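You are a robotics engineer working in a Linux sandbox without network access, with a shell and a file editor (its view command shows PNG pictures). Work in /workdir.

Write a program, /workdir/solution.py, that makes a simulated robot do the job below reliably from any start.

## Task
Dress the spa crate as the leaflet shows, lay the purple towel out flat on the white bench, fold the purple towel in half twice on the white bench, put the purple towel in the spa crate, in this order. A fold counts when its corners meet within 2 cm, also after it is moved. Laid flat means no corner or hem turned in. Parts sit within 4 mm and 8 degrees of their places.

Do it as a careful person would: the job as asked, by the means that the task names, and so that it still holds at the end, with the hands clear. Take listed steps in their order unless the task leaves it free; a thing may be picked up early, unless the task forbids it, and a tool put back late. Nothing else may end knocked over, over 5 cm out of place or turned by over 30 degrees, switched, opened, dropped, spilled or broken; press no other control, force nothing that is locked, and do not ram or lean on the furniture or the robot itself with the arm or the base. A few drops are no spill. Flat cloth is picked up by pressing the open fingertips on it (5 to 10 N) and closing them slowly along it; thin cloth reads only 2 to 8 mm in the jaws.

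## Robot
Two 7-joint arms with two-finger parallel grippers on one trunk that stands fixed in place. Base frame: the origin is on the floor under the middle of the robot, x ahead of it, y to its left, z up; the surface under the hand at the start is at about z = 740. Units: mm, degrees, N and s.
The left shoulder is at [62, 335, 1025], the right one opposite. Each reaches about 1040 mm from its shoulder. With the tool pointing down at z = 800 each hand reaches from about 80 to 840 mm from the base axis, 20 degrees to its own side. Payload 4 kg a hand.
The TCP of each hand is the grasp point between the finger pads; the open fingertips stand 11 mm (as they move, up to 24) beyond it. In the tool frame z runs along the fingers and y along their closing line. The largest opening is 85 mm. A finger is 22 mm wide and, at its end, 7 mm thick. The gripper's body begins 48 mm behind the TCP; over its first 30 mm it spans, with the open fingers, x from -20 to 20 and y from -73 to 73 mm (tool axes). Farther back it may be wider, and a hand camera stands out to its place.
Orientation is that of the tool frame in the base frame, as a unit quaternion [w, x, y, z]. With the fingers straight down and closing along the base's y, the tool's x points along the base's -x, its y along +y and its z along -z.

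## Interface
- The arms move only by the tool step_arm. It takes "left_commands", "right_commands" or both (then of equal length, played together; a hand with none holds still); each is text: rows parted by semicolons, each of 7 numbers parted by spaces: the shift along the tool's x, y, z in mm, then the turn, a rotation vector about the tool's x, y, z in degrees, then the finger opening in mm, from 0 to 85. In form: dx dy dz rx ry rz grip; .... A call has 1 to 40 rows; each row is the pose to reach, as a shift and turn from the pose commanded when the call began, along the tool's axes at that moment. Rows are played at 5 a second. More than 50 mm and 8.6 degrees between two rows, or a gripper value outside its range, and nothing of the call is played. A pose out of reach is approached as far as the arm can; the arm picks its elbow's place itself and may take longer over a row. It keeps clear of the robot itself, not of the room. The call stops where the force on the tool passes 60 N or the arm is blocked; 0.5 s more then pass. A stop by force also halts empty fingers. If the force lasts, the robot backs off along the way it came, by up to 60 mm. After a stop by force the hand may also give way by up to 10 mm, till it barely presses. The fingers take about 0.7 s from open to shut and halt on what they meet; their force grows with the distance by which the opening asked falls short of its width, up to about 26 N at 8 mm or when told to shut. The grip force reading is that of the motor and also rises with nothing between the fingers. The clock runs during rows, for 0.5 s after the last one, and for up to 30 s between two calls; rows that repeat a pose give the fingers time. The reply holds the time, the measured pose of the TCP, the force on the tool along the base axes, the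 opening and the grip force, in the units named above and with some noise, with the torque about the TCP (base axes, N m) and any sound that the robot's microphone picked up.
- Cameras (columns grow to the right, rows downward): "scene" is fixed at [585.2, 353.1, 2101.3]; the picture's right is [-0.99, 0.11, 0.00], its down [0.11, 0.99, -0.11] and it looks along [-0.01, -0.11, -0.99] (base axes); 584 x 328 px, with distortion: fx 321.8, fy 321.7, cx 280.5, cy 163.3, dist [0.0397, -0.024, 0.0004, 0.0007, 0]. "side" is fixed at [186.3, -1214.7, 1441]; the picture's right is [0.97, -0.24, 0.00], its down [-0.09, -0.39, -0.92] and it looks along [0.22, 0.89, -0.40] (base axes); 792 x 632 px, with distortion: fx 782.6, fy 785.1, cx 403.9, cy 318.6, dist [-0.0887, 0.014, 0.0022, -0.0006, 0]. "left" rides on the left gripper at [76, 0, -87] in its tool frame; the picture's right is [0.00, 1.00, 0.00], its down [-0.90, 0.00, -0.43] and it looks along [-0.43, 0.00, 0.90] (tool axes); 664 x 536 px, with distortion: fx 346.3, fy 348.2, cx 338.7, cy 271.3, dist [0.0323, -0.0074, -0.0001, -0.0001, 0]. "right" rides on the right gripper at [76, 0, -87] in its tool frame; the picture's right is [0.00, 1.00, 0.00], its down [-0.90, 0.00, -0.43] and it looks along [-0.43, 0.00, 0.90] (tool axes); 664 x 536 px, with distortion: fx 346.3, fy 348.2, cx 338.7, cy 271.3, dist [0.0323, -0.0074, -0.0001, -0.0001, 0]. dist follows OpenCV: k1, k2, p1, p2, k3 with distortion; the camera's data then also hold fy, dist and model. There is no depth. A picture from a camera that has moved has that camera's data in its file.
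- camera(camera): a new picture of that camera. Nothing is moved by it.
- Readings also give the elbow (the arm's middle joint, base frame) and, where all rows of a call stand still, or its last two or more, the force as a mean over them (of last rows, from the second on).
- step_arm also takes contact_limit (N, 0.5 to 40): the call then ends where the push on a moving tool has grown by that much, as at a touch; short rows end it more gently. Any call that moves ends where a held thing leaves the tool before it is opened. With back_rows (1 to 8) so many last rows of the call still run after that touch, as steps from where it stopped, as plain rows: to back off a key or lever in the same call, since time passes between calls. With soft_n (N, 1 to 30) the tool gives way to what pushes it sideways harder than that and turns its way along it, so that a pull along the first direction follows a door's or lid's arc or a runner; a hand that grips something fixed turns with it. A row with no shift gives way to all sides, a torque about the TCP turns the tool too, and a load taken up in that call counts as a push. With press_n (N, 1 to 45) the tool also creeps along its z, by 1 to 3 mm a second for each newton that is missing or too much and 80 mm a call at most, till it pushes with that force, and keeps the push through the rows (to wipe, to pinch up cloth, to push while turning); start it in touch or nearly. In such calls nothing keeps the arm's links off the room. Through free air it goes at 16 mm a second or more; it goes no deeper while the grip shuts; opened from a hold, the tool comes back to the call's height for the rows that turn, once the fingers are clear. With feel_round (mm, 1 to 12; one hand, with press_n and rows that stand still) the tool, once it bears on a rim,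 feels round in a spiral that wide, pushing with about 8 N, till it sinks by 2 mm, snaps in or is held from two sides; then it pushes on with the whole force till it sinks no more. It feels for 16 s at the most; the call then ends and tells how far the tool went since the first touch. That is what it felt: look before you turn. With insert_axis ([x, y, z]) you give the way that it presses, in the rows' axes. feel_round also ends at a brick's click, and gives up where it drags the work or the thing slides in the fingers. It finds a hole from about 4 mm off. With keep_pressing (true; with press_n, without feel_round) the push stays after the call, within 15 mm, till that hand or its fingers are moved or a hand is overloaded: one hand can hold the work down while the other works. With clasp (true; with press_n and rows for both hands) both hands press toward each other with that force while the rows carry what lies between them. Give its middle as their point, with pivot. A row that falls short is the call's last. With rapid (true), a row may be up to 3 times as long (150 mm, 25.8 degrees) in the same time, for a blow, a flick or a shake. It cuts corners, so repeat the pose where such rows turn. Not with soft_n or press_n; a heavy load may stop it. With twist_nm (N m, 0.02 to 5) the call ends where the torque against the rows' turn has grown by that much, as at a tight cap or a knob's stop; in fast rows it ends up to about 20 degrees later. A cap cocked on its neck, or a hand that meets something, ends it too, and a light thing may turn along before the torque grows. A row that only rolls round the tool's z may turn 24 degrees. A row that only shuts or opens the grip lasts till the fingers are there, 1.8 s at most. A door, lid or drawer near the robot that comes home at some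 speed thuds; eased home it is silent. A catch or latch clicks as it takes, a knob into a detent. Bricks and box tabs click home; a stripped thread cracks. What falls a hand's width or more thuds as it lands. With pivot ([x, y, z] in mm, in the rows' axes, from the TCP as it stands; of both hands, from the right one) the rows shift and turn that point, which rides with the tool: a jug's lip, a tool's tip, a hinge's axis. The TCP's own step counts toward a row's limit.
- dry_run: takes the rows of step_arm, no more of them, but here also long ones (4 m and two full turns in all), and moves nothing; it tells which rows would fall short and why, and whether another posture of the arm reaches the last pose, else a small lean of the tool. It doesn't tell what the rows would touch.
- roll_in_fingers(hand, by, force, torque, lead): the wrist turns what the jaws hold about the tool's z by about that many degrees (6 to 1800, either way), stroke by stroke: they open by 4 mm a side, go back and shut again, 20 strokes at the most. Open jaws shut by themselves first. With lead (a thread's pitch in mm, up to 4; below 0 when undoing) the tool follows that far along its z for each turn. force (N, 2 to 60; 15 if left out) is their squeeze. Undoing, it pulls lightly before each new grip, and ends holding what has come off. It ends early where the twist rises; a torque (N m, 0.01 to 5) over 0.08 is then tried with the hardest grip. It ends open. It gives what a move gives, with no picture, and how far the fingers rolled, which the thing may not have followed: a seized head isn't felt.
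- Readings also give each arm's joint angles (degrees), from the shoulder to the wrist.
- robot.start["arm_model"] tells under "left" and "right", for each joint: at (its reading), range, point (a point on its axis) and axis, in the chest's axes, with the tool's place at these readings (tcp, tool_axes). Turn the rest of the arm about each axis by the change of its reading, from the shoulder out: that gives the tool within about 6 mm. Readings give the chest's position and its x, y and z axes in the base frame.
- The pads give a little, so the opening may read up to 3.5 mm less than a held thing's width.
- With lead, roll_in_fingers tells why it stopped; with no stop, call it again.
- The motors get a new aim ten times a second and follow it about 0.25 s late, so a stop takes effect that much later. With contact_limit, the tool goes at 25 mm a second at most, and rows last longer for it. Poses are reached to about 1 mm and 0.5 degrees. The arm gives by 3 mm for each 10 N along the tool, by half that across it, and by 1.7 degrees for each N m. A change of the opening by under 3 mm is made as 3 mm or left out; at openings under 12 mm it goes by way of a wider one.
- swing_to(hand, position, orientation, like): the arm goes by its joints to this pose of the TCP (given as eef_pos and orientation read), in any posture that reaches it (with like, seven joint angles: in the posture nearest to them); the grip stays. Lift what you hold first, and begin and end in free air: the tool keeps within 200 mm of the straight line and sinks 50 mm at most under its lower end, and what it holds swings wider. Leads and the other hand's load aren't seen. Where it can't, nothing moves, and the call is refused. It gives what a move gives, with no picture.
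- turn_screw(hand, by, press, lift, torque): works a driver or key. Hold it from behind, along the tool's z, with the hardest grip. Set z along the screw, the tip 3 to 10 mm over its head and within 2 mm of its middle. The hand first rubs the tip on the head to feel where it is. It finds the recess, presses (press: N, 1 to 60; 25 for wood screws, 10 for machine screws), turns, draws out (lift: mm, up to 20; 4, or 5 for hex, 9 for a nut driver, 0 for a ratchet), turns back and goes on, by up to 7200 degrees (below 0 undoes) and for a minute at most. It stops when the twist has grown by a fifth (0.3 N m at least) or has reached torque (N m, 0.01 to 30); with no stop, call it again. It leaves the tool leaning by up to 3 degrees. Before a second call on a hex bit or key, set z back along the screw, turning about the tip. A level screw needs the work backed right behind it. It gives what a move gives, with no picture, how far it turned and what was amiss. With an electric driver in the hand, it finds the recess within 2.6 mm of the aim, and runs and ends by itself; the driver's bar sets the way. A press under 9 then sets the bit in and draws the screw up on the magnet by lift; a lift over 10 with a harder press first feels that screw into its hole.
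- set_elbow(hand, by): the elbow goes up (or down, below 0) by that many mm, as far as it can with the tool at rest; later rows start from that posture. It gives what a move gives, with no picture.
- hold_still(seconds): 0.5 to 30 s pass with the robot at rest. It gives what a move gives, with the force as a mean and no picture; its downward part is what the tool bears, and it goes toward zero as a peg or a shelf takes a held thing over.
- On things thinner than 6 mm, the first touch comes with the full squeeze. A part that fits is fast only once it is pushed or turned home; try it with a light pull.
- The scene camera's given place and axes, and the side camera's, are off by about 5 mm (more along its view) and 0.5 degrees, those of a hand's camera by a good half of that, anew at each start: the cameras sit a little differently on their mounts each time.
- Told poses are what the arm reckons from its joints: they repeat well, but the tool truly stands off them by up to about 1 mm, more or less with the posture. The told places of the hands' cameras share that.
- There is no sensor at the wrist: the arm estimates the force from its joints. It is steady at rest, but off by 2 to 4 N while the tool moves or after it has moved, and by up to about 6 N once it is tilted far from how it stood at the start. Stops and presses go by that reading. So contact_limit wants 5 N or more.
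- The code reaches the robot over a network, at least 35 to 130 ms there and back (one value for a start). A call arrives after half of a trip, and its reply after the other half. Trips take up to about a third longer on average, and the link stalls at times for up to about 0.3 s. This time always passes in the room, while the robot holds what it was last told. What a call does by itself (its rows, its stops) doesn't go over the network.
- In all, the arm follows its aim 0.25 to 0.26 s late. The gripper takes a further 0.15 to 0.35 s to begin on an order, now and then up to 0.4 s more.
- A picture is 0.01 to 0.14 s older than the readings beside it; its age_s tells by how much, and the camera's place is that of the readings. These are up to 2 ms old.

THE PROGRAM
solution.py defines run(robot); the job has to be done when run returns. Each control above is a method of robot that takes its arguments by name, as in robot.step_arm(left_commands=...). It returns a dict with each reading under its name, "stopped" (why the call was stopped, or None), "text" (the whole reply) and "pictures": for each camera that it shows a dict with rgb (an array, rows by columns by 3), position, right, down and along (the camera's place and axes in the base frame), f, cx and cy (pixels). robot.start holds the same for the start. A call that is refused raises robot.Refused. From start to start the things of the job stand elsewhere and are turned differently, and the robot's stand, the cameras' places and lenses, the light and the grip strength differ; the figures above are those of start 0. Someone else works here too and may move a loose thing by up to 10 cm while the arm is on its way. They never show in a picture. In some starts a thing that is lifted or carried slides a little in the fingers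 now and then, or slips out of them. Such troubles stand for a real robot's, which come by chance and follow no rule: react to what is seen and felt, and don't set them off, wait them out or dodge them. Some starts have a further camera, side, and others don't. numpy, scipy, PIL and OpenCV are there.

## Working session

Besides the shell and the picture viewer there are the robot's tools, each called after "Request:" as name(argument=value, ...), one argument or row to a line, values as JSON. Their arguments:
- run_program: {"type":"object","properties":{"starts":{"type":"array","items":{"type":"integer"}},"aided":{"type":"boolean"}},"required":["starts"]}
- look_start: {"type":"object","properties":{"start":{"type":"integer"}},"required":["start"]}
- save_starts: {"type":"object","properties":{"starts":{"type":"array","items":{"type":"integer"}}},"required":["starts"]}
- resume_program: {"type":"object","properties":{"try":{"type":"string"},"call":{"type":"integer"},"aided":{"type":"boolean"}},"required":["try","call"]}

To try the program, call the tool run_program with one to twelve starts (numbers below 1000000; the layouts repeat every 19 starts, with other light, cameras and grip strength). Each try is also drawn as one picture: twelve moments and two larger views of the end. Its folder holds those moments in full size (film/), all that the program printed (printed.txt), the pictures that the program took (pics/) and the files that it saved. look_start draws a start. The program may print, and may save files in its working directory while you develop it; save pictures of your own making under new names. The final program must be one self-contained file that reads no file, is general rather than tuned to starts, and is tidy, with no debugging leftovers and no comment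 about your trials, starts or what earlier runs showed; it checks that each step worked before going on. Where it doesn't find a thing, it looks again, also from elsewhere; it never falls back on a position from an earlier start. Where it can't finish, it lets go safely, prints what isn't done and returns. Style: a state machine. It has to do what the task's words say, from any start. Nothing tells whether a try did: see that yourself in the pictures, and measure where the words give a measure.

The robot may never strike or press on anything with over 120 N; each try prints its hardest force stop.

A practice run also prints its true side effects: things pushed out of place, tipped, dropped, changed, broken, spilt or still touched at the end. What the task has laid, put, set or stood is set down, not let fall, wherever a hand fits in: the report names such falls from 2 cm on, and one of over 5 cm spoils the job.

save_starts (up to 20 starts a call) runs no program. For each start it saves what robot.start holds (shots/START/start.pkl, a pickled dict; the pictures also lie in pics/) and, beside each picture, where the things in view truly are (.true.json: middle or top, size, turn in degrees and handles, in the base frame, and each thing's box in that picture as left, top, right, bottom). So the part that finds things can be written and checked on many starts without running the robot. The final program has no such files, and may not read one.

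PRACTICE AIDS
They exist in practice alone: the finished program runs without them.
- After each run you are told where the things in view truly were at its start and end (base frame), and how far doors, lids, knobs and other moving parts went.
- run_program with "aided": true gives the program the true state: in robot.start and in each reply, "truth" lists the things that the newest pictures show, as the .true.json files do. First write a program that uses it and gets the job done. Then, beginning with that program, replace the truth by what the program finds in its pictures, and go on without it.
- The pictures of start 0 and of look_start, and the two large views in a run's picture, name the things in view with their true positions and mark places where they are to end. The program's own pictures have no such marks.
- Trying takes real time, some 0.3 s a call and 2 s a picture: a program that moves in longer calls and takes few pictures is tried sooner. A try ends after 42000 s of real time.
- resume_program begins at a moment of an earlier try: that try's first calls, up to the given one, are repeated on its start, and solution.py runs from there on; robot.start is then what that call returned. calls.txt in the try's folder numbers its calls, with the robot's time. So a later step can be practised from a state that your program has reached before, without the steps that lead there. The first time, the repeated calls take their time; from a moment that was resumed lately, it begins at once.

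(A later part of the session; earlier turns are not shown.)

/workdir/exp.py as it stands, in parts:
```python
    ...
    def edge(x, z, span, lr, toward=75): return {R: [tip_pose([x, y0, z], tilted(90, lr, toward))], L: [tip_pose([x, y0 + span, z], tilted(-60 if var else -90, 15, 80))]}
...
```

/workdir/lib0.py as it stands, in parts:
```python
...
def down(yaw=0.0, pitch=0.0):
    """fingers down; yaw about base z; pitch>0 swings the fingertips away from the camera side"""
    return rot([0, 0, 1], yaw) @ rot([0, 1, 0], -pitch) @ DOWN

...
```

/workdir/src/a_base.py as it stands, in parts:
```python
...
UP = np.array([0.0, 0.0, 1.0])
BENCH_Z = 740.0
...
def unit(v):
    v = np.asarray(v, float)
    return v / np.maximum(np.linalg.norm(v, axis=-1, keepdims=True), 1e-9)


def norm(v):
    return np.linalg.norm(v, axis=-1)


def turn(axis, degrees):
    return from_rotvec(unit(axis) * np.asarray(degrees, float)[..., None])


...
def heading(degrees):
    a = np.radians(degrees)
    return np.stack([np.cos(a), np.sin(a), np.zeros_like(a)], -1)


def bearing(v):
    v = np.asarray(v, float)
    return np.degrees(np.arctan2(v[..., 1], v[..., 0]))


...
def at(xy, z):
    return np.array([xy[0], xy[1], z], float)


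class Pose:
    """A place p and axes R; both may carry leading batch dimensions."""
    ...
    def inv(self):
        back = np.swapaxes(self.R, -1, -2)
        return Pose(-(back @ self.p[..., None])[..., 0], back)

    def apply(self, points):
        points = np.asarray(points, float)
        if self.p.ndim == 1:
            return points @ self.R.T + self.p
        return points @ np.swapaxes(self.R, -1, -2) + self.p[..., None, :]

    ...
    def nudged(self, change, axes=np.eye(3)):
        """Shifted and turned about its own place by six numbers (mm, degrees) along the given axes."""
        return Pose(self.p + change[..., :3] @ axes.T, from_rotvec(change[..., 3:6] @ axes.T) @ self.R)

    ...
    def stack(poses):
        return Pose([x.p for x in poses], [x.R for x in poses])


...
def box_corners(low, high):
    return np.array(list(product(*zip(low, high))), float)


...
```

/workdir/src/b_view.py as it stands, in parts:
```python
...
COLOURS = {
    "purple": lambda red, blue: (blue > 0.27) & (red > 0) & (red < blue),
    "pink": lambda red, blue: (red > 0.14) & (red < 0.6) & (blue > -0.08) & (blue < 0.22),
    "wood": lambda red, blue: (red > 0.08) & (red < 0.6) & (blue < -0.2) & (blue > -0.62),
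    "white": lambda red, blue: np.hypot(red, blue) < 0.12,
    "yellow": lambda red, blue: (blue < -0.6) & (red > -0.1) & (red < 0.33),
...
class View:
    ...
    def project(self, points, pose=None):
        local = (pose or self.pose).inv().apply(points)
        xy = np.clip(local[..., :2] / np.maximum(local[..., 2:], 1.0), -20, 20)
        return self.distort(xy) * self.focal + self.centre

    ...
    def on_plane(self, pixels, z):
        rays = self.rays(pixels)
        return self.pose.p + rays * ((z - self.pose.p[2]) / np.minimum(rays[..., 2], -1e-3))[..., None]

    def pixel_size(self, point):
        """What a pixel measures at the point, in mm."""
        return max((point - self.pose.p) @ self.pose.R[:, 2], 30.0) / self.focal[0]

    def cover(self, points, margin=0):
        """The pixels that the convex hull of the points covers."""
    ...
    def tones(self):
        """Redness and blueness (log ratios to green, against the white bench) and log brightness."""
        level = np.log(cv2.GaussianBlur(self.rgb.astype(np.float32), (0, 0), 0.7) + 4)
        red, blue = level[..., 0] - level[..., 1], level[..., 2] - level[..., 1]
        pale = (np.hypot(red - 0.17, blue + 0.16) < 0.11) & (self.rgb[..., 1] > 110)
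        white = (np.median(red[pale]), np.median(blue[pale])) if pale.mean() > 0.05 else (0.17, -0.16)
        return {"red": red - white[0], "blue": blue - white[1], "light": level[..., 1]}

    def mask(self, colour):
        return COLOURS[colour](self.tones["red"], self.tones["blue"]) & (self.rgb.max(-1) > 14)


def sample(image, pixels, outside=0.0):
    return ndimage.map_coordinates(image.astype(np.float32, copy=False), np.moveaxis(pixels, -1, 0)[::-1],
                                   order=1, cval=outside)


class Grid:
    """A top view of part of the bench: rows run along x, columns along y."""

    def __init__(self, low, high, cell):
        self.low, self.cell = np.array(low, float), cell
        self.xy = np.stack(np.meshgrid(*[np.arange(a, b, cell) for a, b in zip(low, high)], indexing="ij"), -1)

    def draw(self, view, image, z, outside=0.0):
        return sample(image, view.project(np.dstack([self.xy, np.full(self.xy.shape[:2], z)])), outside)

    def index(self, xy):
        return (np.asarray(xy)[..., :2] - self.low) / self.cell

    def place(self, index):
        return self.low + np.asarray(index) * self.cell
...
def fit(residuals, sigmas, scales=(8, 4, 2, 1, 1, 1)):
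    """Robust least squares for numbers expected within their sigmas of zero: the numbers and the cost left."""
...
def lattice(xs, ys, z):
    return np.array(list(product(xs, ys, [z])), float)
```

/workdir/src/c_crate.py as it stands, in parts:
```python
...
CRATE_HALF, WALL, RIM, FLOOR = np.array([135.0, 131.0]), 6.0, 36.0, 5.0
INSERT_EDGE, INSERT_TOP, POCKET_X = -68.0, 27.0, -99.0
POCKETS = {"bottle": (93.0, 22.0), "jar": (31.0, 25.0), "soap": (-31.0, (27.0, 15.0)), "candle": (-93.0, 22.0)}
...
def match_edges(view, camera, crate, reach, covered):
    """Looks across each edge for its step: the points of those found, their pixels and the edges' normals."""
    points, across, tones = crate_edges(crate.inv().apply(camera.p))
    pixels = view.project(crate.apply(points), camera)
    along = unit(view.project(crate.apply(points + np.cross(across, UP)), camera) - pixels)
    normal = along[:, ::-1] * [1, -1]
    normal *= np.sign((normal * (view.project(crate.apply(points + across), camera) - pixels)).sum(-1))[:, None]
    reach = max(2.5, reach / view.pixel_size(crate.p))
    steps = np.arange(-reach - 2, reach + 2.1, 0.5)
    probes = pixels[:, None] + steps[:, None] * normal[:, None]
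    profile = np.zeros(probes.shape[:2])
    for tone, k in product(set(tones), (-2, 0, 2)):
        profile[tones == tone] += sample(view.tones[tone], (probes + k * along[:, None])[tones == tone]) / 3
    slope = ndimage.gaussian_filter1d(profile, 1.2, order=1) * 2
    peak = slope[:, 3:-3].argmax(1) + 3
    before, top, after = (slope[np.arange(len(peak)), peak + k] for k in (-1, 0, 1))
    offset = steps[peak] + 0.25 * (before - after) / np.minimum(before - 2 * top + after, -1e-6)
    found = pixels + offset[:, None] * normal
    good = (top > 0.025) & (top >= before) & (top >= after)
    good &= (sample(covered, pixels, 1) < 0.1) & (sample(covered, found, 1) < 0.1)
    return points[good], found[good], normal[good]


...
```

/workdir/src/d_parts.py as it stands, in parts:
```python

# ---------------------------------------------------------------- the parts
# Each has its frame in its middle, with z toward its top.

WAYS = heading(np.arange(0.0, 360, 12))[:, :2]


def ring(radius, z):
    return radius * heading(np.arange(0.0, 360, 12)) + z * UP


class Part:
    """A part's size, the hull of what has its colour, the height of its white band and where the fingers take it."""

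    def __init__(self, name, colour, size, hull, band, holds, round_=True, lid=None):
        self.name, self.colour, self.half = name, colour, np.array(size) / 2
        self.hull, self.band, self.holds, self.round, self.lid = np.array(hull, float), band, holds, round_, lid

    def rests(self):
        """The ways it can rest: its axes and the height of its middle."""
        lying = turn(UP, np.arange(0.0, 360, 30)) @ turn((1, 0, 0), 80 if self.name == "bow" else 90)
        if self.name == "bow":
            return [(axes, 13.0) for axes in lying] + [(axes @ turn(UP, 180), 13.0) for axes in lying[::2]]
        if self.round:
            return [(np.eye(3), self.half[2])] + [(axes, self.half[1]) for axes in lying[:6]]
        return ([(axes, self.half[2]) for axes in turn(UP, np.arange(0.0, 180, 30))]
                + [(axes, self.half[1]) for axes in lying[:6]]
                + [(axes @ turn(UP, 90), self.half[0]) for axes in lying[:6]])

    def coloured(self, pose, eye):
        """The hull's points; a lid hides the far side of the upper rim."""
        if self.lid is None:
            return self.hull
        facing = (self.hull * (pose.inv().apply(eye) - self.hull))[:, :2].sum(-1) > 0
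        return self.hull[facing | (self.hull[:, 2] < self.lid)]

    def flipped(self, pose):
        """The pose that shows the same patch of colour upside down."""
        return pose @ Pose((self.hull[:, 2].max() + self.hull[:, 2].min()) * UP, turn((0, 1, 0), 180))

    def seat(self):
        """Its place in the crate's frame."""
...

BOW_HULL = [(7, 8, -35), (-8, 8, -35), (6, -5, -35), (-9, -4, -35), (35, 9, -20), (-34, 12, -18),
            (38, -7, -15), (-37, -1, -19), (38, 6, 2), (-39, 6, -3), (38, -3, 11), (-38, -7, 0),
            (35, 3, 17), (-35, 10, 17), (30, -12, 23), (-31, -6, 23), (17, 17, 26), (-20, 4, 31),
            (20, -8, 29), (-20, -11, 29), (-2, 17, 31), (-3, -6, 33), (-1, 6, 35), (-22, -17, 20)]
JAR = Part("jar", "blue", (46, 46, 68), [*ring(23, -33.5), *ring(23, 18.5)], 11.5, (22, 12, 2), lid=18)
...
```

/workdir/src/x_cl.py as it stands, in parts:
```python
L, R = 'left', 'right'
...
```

View /workdir/work/a.png

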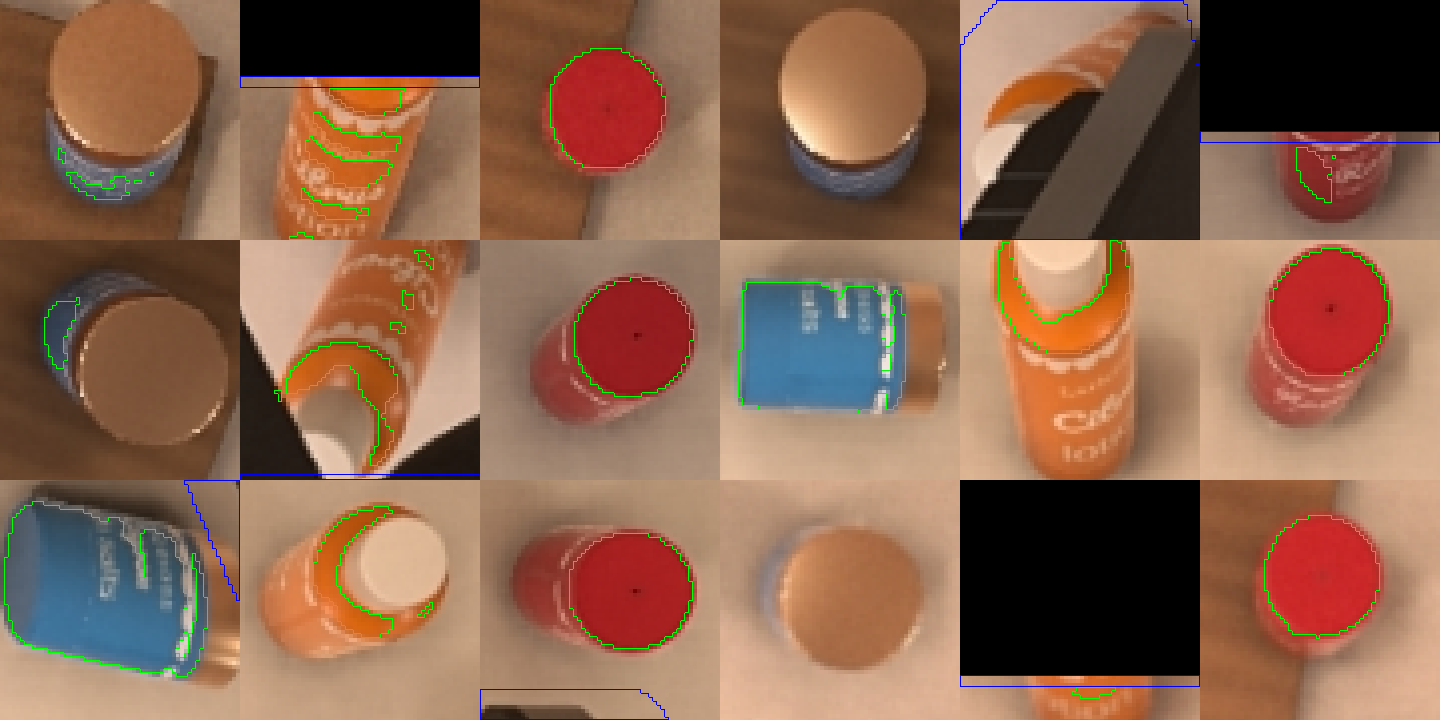

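```bash
cd /workdir; python3 - <<'E'
s=open('src/b_view.py').read()
s=s.replace('''    def mask(self, colour):
        return COLOURS[colour](self.tones["red"], self.tones["blue"]) & (self.rgb.max(-1) > 14)
''','''    def mask(self, colour):
        return COLOURS[colour](self.tones["red"], self.tones["blue"]) & (self.rgb.max(-1) > 14)

    def steps(self, pixels, normals, reach, covered, tones=None):
        """Looks along each normal for the steepest step (a rise of the tone named): where it is, if there is one."""
        steps = np.arange(-reach - 2, reach + 2.1, 0.5)
        probes = pixels[:, None] + steps[:, None] * normals[:, None]
        probes = probes + np.array([-1.5, 0, 1.5])[:, None, None, None] * (normals[:, ::-1] * [1, -1])[:, None]

        def profile(image, order=1):
            return ndimage.gaussian_filter1d(sample(image, probes).mean(0), 1.3, order=order) * 2

        if tones is None:
            slope = norm(np.dstack([profile(self.rgb[..., k]) for k in range(3)])) / (profile(self.rgb[..., 1], 0) + 60)
        else:
            slope = sum(profile(self.tones[tone]) * (tones == tone)[:, None] for tone in set(tones))
        peak = slope[:, 3:-3].argmax(1) + 3
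        before, top, after = (slope[np.arange(len(peak)), peak + k] for k in (-1, 0, 1))
        offset = steps[peak] + 0.25 * (before - after) / np.minimum(before - 2 * top + after, -1e-6)
        found = pixels + offset[:, None] * normals
        good = (top > 0.025) & (top >= before) & (top >= after)
        return found, good & (sample(covered, pixels, 1) < 0.1) & (sample(covered, found, 1) < 0.1)
''')
open('src/b_view.py','w').write(s)
s=open('src/c_crate.py').read()
old=s[s.index("    reach = max(2.5, reach / view"):s.index("    return points[good], found[good]")]
s=s.replace(old,"    found, good = view.steps(pixels, normal, max(2.5, reach / view.pixel_size(crate.p)), covered, tones)\n")
open('src/c_crate.py','w').write(s)
s=open('src/d_parts.py').read()
hull=s[s.index('BOW_HULL = '):s.index('JAR = ')]
open('src/d_parts.py','w').write('''

# ---------------------------------------------------------------- the parts
# Each has its frame in its middle, with z toward its top.

WAYS = heading(np.arange(0.0, 360, 10))


class Part:
    """A part's size, its hull, its coloured skin (points, normals), its white band and where the fingers take it."""

    def __init__(self, name, colour, size, hull, skin, band, holds):
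        self.name, self.colour, self.half = name, colour, np.array(size) / 2
        self.hull, self.skin, self.band, self.holds = np.array(hull, float), np.array(skin, float), band, holds
        self.round = size[0] == size[1]

    def rests(self):
        """The ways it can rest: its axes and the height of its middle."""
        lying = turn(UP, np.arange(0.0, 360, 30)) @ turn((1, 0, 0), 80 if self is BOW else 90)
        if self is BOW:
            return [(axes, 13.0) for axes in lying]
        if self.round:
            return [(np.eye(3), self.half[2])] + [(axes, self.half[1]) for axes in lying[:6]]
        return ([(axes, self.half[2]) for axes in turn(UP, np.arange(0.0, 180, 30))]
                + [(axes, self.half[1]) for axes in lying[:6]]
                + [(axes @ turn(UP, 90), self.half[0]) for axes in lying[:6]])

    def plain(self, eye):
        """The points of the skin that face the eye squarely enough to show their colour."""
        points, normals = self.skin
        return points[(unit(eye - points) * normals).sum(-1) >= 0.55 * norm(normals)]

    def flipped(self, pose):
        """The pose that shows the same patch of colour upside down."""
        heights = self.skin[0][:, 2]
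        return pose @ Pose((heights.max() + heights.min()) * UP, turn((0, 1, 0), 180))

    def seat(self):
        """Its place in the crate's frame."""
        if self is BOW:
            return Pose((100.0, WALL / 2 - CRATE_HALF[1], 59.0))
        return Pose((POCKET_X, POCKETS[self.name][0], FLOOR + self.half[2]))


def rims(*circles):
    """Points and normals of circles given by radius, height and the normal's angle over the level."""
    return (np.vstack([radius * WAYS + z * UP for radius, z, _ in circles]),
            np.vstack([np.cos(np.radians(a)) * WAYS + np.sin(np.radians(a)) * UP for _, _, a in circles]))


SOAP_HULL = box_corners((-25, -13, -34), (25, 13, 34))
'''+hull+'''JAR = Part("jar", "blue", (46, 46, 68), rims((23, -34, 0), (23, 33.5, 0))[0],
           rims((23, -34, -90), (23, -34, 0), (23, 18.5, 0)), 11.5, (24, 14, 4))
BOTTLE = Part("bottle", "orange", (40, 40, 110), rims((20, -54.5, 0), (20, 30, 0))[0],
              rims((20, -54.5, -90), (20, -54.5, 0), (20, 30, 0), (20, 30, 55), (13, 36, 55)), 22, (22, 14, 0))
CANDLE = Part("candle", "red", (40, 40, 50), rims((20, -24.5, 0), (20, 24.5, 0))[0],
              rims((20, -24.5, -90), (20, -24.5, 0), (20, 24.5, 0), (20, 24.5, 90)), 11.5, (26, 20, 12, 4))
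SOAP = Part("soap", "green", (50, 26, 68), SOAP_HULL,
            (np.tile(SOAP_HULL, (3, 1)), np.vstack([np.sign(SOAP_HULL) * axis for axis in np.eye(3)])), 30.5, (24, 14, 4))
BOW = Part("bow", "yellow", (79, 35, 70), BOW_HULL, (BOW_HULL, np.zeros((len(BOW_HULL), 3))), None, (0,))
PARTS = (JAR, BOTTLE, CANDLE, SOAP, BOW)


class Patch:
    """A part's patch of colour in one view: how far it reaches each way, and which ways it may be cut short."""

    def __init__(self, view, part, mask):
        self.view, self.mask = view, mask
        pixels = np.argwhere(mask)[:, ::-1].astype(float)
        reach = pixels @ WAYS[:, :2].T
        self.reach = reach.max(0) + 0.3
        others = np.any([view.mask(other.colour) for other in PARTS if other is not part], axis=0)
        rim = ndimage.binary_dilation(ndimage.binary_opening(others, iterations=2) | view.hidden, iterations=3)[mask]
        self.cut = (reach > self.reach - 1.0)[rim].any(0)
        self.place = view.on_plane(pixels.mean(0), BENCH_Z + 25)
        self.area = len(pixels) * view.pixel_size(self.place) ** 2

    @staticmethod
    def find(view, part, allowed):
        """The largest patch of the part's colour among the allowed pixels, or None."""
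        mask = ndimage.binary_opening(view.mask(part.colour) & allowed & ~view.hidden, np.ones((2, 2)))
        if not mask.any():
            return None
        place = view.on_plane(np.median(np.argwhere(mask), 0)[::-1], BENCH_Z + 25)
        labels, _ = ndimage.label(ndimage.binary_dilation(mask, iterations=int(2 + 4 / view.pixel_size(place))))
        patch = Patch(view, part, mask & (labels == np.bincount(labels[mask]).argmax()))
        return patch if patch.area > 120 else None

    def misfit(self, whole, plain):
        """How far the patch reaches beyond the whole skin, or falls short of what should show plainly, each way."""
        size = self.view.pixel_size(whole.reshape(-1, 3).mean(0))
        spare, short = ((self.view.project(points) @ WAYS[:, :2].T).max(-2, initial=-1e4) - self.reach
                        for points in (whole, plain))
        misfit = np.minimum(spare, 0) + (0.7 * np.maximum(short, 0) + 0.1 * np.clip(spare, 0, 4 / size)) * ~self.cut
        return misfit * size / np.hypot(0.5, 0.7 * size)


def fit_patches(part, patches, pose, sigmas, axes=np.eye(3), squeeze=1.0):
    """Fits the part's skin to its patches, from a pose that is right within the sigmas: pose and cost."""
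    scale, near = np.array([squeeze, 1, 1]), pose
    for _ in range(2):
        plain = [part.plain(near.inv().apply(patch.view.pose.p)) * scale for patch in patches]

        def residuals(x):
            trial = pose.nudged(x, axes)
            return np.hstack([patch.misfit(trial.apply(part.skin[0] * scale), trial.apply(points))
                              for patch, points in zip(patches, plain)]) / 1.5

        change, cost = fit(residuals, sigmas, (30, 15, 8, 4, 2, 1, 1))
        near = pose.nudged(change, axes)
    return near, cost / len(patches)


def outline(view, hull, pose):
    """Points along the outline of a hull, some pixels apart, and the outline's normals in the picture."""
    pixels = view.project(pose.apply(hull))
    order = cv2.convexHull(pixels.astype(np.float32), returnPoints=False)[:, 0]
    order = np.append(order, order[0])
    length = np.append(0, np.cumsum(norm(np.diff(pixels[order], axis=0))))
    marks = (np.arange(48) + 0.5) / 48 * length[-1]
    points = np.stack([np.interp(marks, length, hull[order, k]) for k in range(3)], -1)
    along = unit(np.diff(pixels[order], axis=0))[np.searchsorted(length, marks) - 1]
    return points, along[:, ::-1] * [1, -1]


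def fit_outline(part, views, pose, sigmas, axes=np.eye(3), hull=None):
    """Fits the part's outline to the edges near it: the pose, and the share of the outline that has an edge."""
    near = pose
    for reach in (5, 2.5, 1.2):
        matches, shown = [], 0
        for view in views:
            points, normals = outline(view, part.hull if hull is None else hull, near)
            pixels, size = view.project(near.apply(points)), view.pixel_size(near.p)
            covered = view.hidden
            if part is BOTTLE:
                covered = covered | view.cover(near.apply(rims((13, 36, 0), (13, 55, 0))[0]), 1)
            found, good = view.steps(pixels, normals, max(2.0, reach / size), covered)
            matches.append((view, points[good], found[good], normals[good], np.hypot(0.7, 0.4 / size)))
            shown += (sample(covered, pixels, 1) < 0.1).sum()

        def residuals(x):
            return np.hstack([((view.project(pose.nudged(x, axes).apply(points)) - found) * normals).sum(-1) / noise
                              for view, points, found, normals, noise in matches])

        change, _ = fit(residuals, sigmas, (12, 6, 3, 2, 1, 1))
        near = pose.nudged(change, axes)
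    return near, (np.abs(residuals(change[None])) < 1.5).sum() / max(shown, 20)


def band_share(part, pose, views):
    """How plainly the white band shows where this pose puts it."""
    share = 0.0
    for view in views:
        eye = pose.inv().apply(view.pose.p)
        if part.round:
            points = part.half[0] * heading(bearing(eye) + np.linspace(-45, 45, 25))
        elif abs(eye[1]) > 0.4 * norm(eye):
            points = lattice(np.linspace(-21, 21, 25), [np.sign(eye[1]) * part.half[1]], 0)
        else:
            continue
        pixels = view.project(pose.apply(points + (part.band + np.arange(-2.0, 2.1))[:, None, None] * UP))
        depth = np.hypot(view.tones["red"], view.tones["blue"])
        pale = np.clip(1 - sample(depth, pixels, 9) / np.median(depth[view.mask(part.colour)]), 0, 1)
        share += (pale * (sample(view.hidden, pixels, 1) < 0.1)).mean(-1).max() / view.pixel_size(pose.p)
    return share


def pose_part(part, patches):
    """The resting pose that explains the patches best, and the cost of what it leaves unexplained."""
    views = [patch.view for patch in patches]
    place = max(patches, key=lambda patch: patch.area).place
    fits = [fit_patches(part, patches, Pose(at(place, BENCH_Z + 4 + height), axes), (200, 200, 4, 3, 3, 30))
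            for axes, height in part.rests()]
    pose, cost = min(fits, key=lambda found: found[1])
    if part is BOW:
        return pose, cost
    if abs(pose.R[2, 2]) < 0.7:
        pose = max(pose, part.flipped(pose), key=lambda option: band_share(part, option, views))
    return fit_outline(part, views, pose, (5, 5, 3, 3, 3, 5))[0], cost
''')
E
python3 work/t3.py
```

```text
11 jar 1 [309] dp [-1.1 13.6 -5.4] dz 4  tilt 0 cost 2.11 0.3s
11 bottle 2 [744, 708] dp [0.3 0.3 3.6] dz 0  tilt 0 cost 8.07 0.4s
11 candle 2 [1345, 1538] dp [ 0.8 -0.3  0.4] dz 0  tilt 0 cost 6.10 0.4s
11 soap 2 [1690, 1375] dp [1.5 0.4 2. ] dz 0 dx 0 tilt 0 cost 3.82 0.3s
11 bow 2 [3826, 3504] dp [ 0.6 -1.1 -0.8] dz 3 dx 3 tilt 80 cost 8.03 0.2s
14 jar 1 [174] dp [-1.5 18.2 -3.5] dz 3  tilt 0 cost 2.07 0.2s
14 bottle 1 [407] dp [-33.3  -0.2   4.1] dz 3  tilt 0 cost 1.36 0.1s
14 candle 2 [150, 1313] dp [-0.9  0.3  1.8] dz 2  tilt 0 cost 19.30 0.2s
14 soap 2 [1839, 1923] dp [-0.9  0.2  0.8] dz 1 dx 1 tilt 0 cost 5.91 0.3s
14 bow 2 [2816, 3297] dp [-1.6  2.   3.3] dz 162 dx 175 tilt 80 cost 20.87 0.2s
3 jar 2 [2454, 3043] dp [-0.1 -0.5  0. ] dz 4  tilt 90 cost 0.92 0.3s
3 bottle 2 [689, 453] dp [-1.2  1.4  1.2] dz 0  tilt 0 cost 30.05 0.2s
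3 candle 2 [1365, 1338] dp [-1.3  0.6  0.5] dz 2  tilt 0 cost 5.86 0.2s
3 soap 2 [2514, 1306] dp [-2.1  1.1  0.3] dz 1 dx 180 tilt 0 cost 6.50 0.3s
3 bow 2 [3380, 3551] dp [-1.6 -1.1 -0.7] dz 1 dx 2 tilt 80 cost 7.81 0.2s
5 jar 1 [736] dp [3.5 5.7 5.6] dz 5  tilt 0 cost 2.06 0.2s
5 bottle 1 [453] dp [ 63.1  12.  -31.2] dz 92  tilt 0 cost 13.60 0.2s
5 candle 2 [1336, 1245] dp [2.3 2.6 5.2] dz 1  tilt 0 cost 9.20 0.2s
5 soap 2 [3799, 3328] dp [ 3.4 -0.5 -5.4] dz 2 dx 2 tilt 90 cost 11.60 0.4s
5 bow 2 [2717, 2968] dp [ 0.9  3.  -0.8] dz 6 dx 11 tilt 80 cost 26.60 0.3s
```

```bash
cd /workdir; for s in 1 11 9 14; do echo "== $s"; grep -vE "show|^press|left view|ease" runs/009_start$s/log.txt | sed -n '7,32p' | cut -c1-150 | grep -vE "^(time|left_|right_|chest|crate)"; done | head -90; grep -h -o "heard[^\"]*" runs/009_start{1,14,9,11}/calls.txt | sort | uniq -c
```

```text
== 1
   bow held [451.0, -214.0, 761.0] -8.0 80
lifted t38 r [ 450.6 -215.1  879.7] F [-2.3  1.  -1.2] open 53.6 22.2   
   bow lifted [451.0, -214.0, 869.0] -8.0 80
grasp [-0.2 10.3  3. ]
goal 0 [616. 209. 811.] [np.float64(23.842152897211918), np.float64(-83.55888480860267)]
   bow above [613.0, 208.0, 828.0] 95.0 1
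   bow aligned [616.0, 209.0, 828.0] 95.0 1
push t71 r [608.5 209.1 815. ] F [-2.6  2.2  0.1] open 78.7 25.0   
push t72 r [608.5 209.1 812. ] F [-3.2  0.2 -0.1] open 78.7 25.3   
push t74 r [608.5 209.  809. ] F [-1.  -0.9 -0.1] open 78.7 24.3   
   bow push [616.0, 210.0, 812.0] 95.0 1
push t75 r [608.9 208.4 806.1] F [-0.7  0.1  0.5] open 78.7 24.7   
push t76 r [609.  208.3 805.6] F [-0.4 -0.6  3.3] open 78.7 24.9   
push t78 r [608.3 208.4 799.7] F [-1.2 -0.5 -0.3] open 78.7 24.2   
   bow push [615.0, 209.0, 803.0] 95.0 1
push t79 r [608.  208.7 796.5] F [-2.1 -1.  -0.2] open 78.7 24.8   
push t80 r [608.  209.1 795.7] F [-3.4 -0.7  2.8] open 78.7 25.3   
push t81 r [608.  209.2 795.6] F [-5.5 -2.   6.5] open 78.7 25.0   
   bow push [616.0, 210.0, 799.0] 95.0 0
push t83 r [608.  209.3 795.6] F [-5.7 -1.2  9.1] open 78.7 24.2   
push t84 r [608.  209.5 795.6] F [-7.1 -2.6 12.5] open 78.7 24.9   
push t85 r [608.4 209.5 795.3] F [-8.5 -3.9 15.8] open 78.7 25.0   
   bow push [616.0, 210.0, 799.0] 95.0 0
   bow pushed [616.0, 210.0, 799.0] 95.0 0
  short right [616. 211. 868.] -33.778146982953274 [40. 74. -3.  3. -2. 96. 46.] -33.0
== 11
   bow held [588.0, -141.0, 761.0] -179.0 80
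lifted t32 r [ 587.7 -136.8  881.3] F [ 0.8  0.8 -2.3] open 50.0 42.7   
   bow lifted [588.0, -142.0, 870.0] -179.0 80
grasp [ 0.2 10.2  7.1]
goal 0 [492. 232. 811.] [np.float64(44.200117514550215), np.float64(-53.87926425252709)]
   bow above [490.0, 230.0, 825.0] -174.0 3
   bow aligned [492.0, 232.0, 825.0] -174.0 3
push t69 r [493.6 224.2 818.2] F [ 1.9  0.2 -1.1] open 78.5 44.5   
push t70 r [493.5 224.4 815. ] F [ 1.7  0.  -0.2] open 78.5 45.2   
push t72 r [493.6 224.6 812.2] F [1.3 0.1 0.3] open 78.5 45.2   
   bow push [493.0, 232.0, 809.0] -174.0 3
push t73 r [493.8 225.  810.5] F [1.3 0.5 3.2] open 78.5 45.1   
push t74 r [493.8 224.9 810.4] F [1.2 0.3 6. ] open 78.5 44.9   
push t75 r [493.9 224.9 810.4] F [-0.1 -1.2  9.8] open 78.5 44.9   
   bow push [493.0, 233.0, 808.0] -175.0 3
push t76 r [494.1 224.9 810.3] F [-1.3 -2.7 13.7] open 78.5 45.0   
push t78 r [494.4 225.2 810.4] F [-2.5 -4.3 17.7] open 78.5 44.9   
push t79 r [494.7 225.4 810.3] F [-3.8 -5.8 21.3] open 78.5 44.7   
   bow push [494.0, 233.0, 808.0] -175.0 3
push t80 r [494.6 228.  809.4] F [-3.1 -2.8 22.1] open 78.5 44.9   
push t81 r [494.5 229.7 808.5] F [-4.1 -1.4 24.5] open 78.5 44.5   
push t82 r [494.9 230.7 807.9] F [-4.  -0.6 26. ] open 78.5 44.8   
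   bow push [494.0, 240.0, 806.0] -175.0 14
   bow pushed [494.0, 240.0, 806.0] -175.0 14
   bow pressed [495.0, 232.0, 801.0] -180.0 0
== 9
   bow held [663.0, -159.0, 761.0] -78.0 80
lifted t31 r [ 658.6 -160.   880. ] F [0.2 1.3 1.2] open 50.8 39.0   
   bow lifted [663.0, -159.0, 871.0] -77.0 80
grasp [-0.   8.1  6. ]
goal 0 [445. 193. 811.] [np.float64(64.23121130221277), np.float64(-14.882182863399294)]
  short right [447. 185. 827.] 64.54322347777511 [  80.   65.   94.   84.   95.  -96. -175.] 78.0
refused it found no way there; nothing moved
  stopped out of reach
   bow above [463.0, 117.0, 928.0] -80.0 40
   bow aligned [463.0, 119.0, 928.0] -80.0 40
felt t=82.4 real=306 right [464.9, 116.3, 850.2] F [0.8, -1.5, -0.4] open 50.4 36.1 q [80.0, 72.0, 90.0, 90.0, 88.0, -91.0, -170.0] sw 78.0
.1]
right joints allow a turn about the tool's z of: [0.0, -350.0]
   bow pushed [464.0, 119.0, 842.0] -76.0 43
== 14
   bow held [418.0, -221.0, 753.0] 13.0 80
lifted t29 r [ 417.5 -224.3  872.5] F [-1.8  0.2 -0.8] open 54.2 19.1   
   bow lifted [417.0, -220.0, 861.0] 13.0 80
grasp [-0.5 10.6  6.2]
goal 0 [418.  63. 811.] [np.float64(49.22262808712827), np.float64(50.04006858900583)]
   bow above [421.0, 62.0, 828.0] -113.0 1
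   bow aligned [418.0, 63.0, 828.0] -112.0 1
felt t=74.2 real=254 right [423.8, 65.8, 797.7] F [-2.2, 1.0, 2.1] open 78.7 21.6 q [42.0, 52.0, 11.0, 77.0, -31.0, 66.0, -40.0] sw 6.0 the right tool
g: 78.7
right joints allow a turn about the tool's z of: [150.0, -270.0]
the right tool went since the first touch: [-0.6, 5.6, -0.4]
heard: snap
stopped in row 10 (right hand): it sank and bears again, or is held from two sides; the commanded pose is now the measured one
   bow pushed [417.0, 69.0, 799.0] -112.0 0
   bow pressed [417.0, 69.0, 799.0] -112.0 0
```

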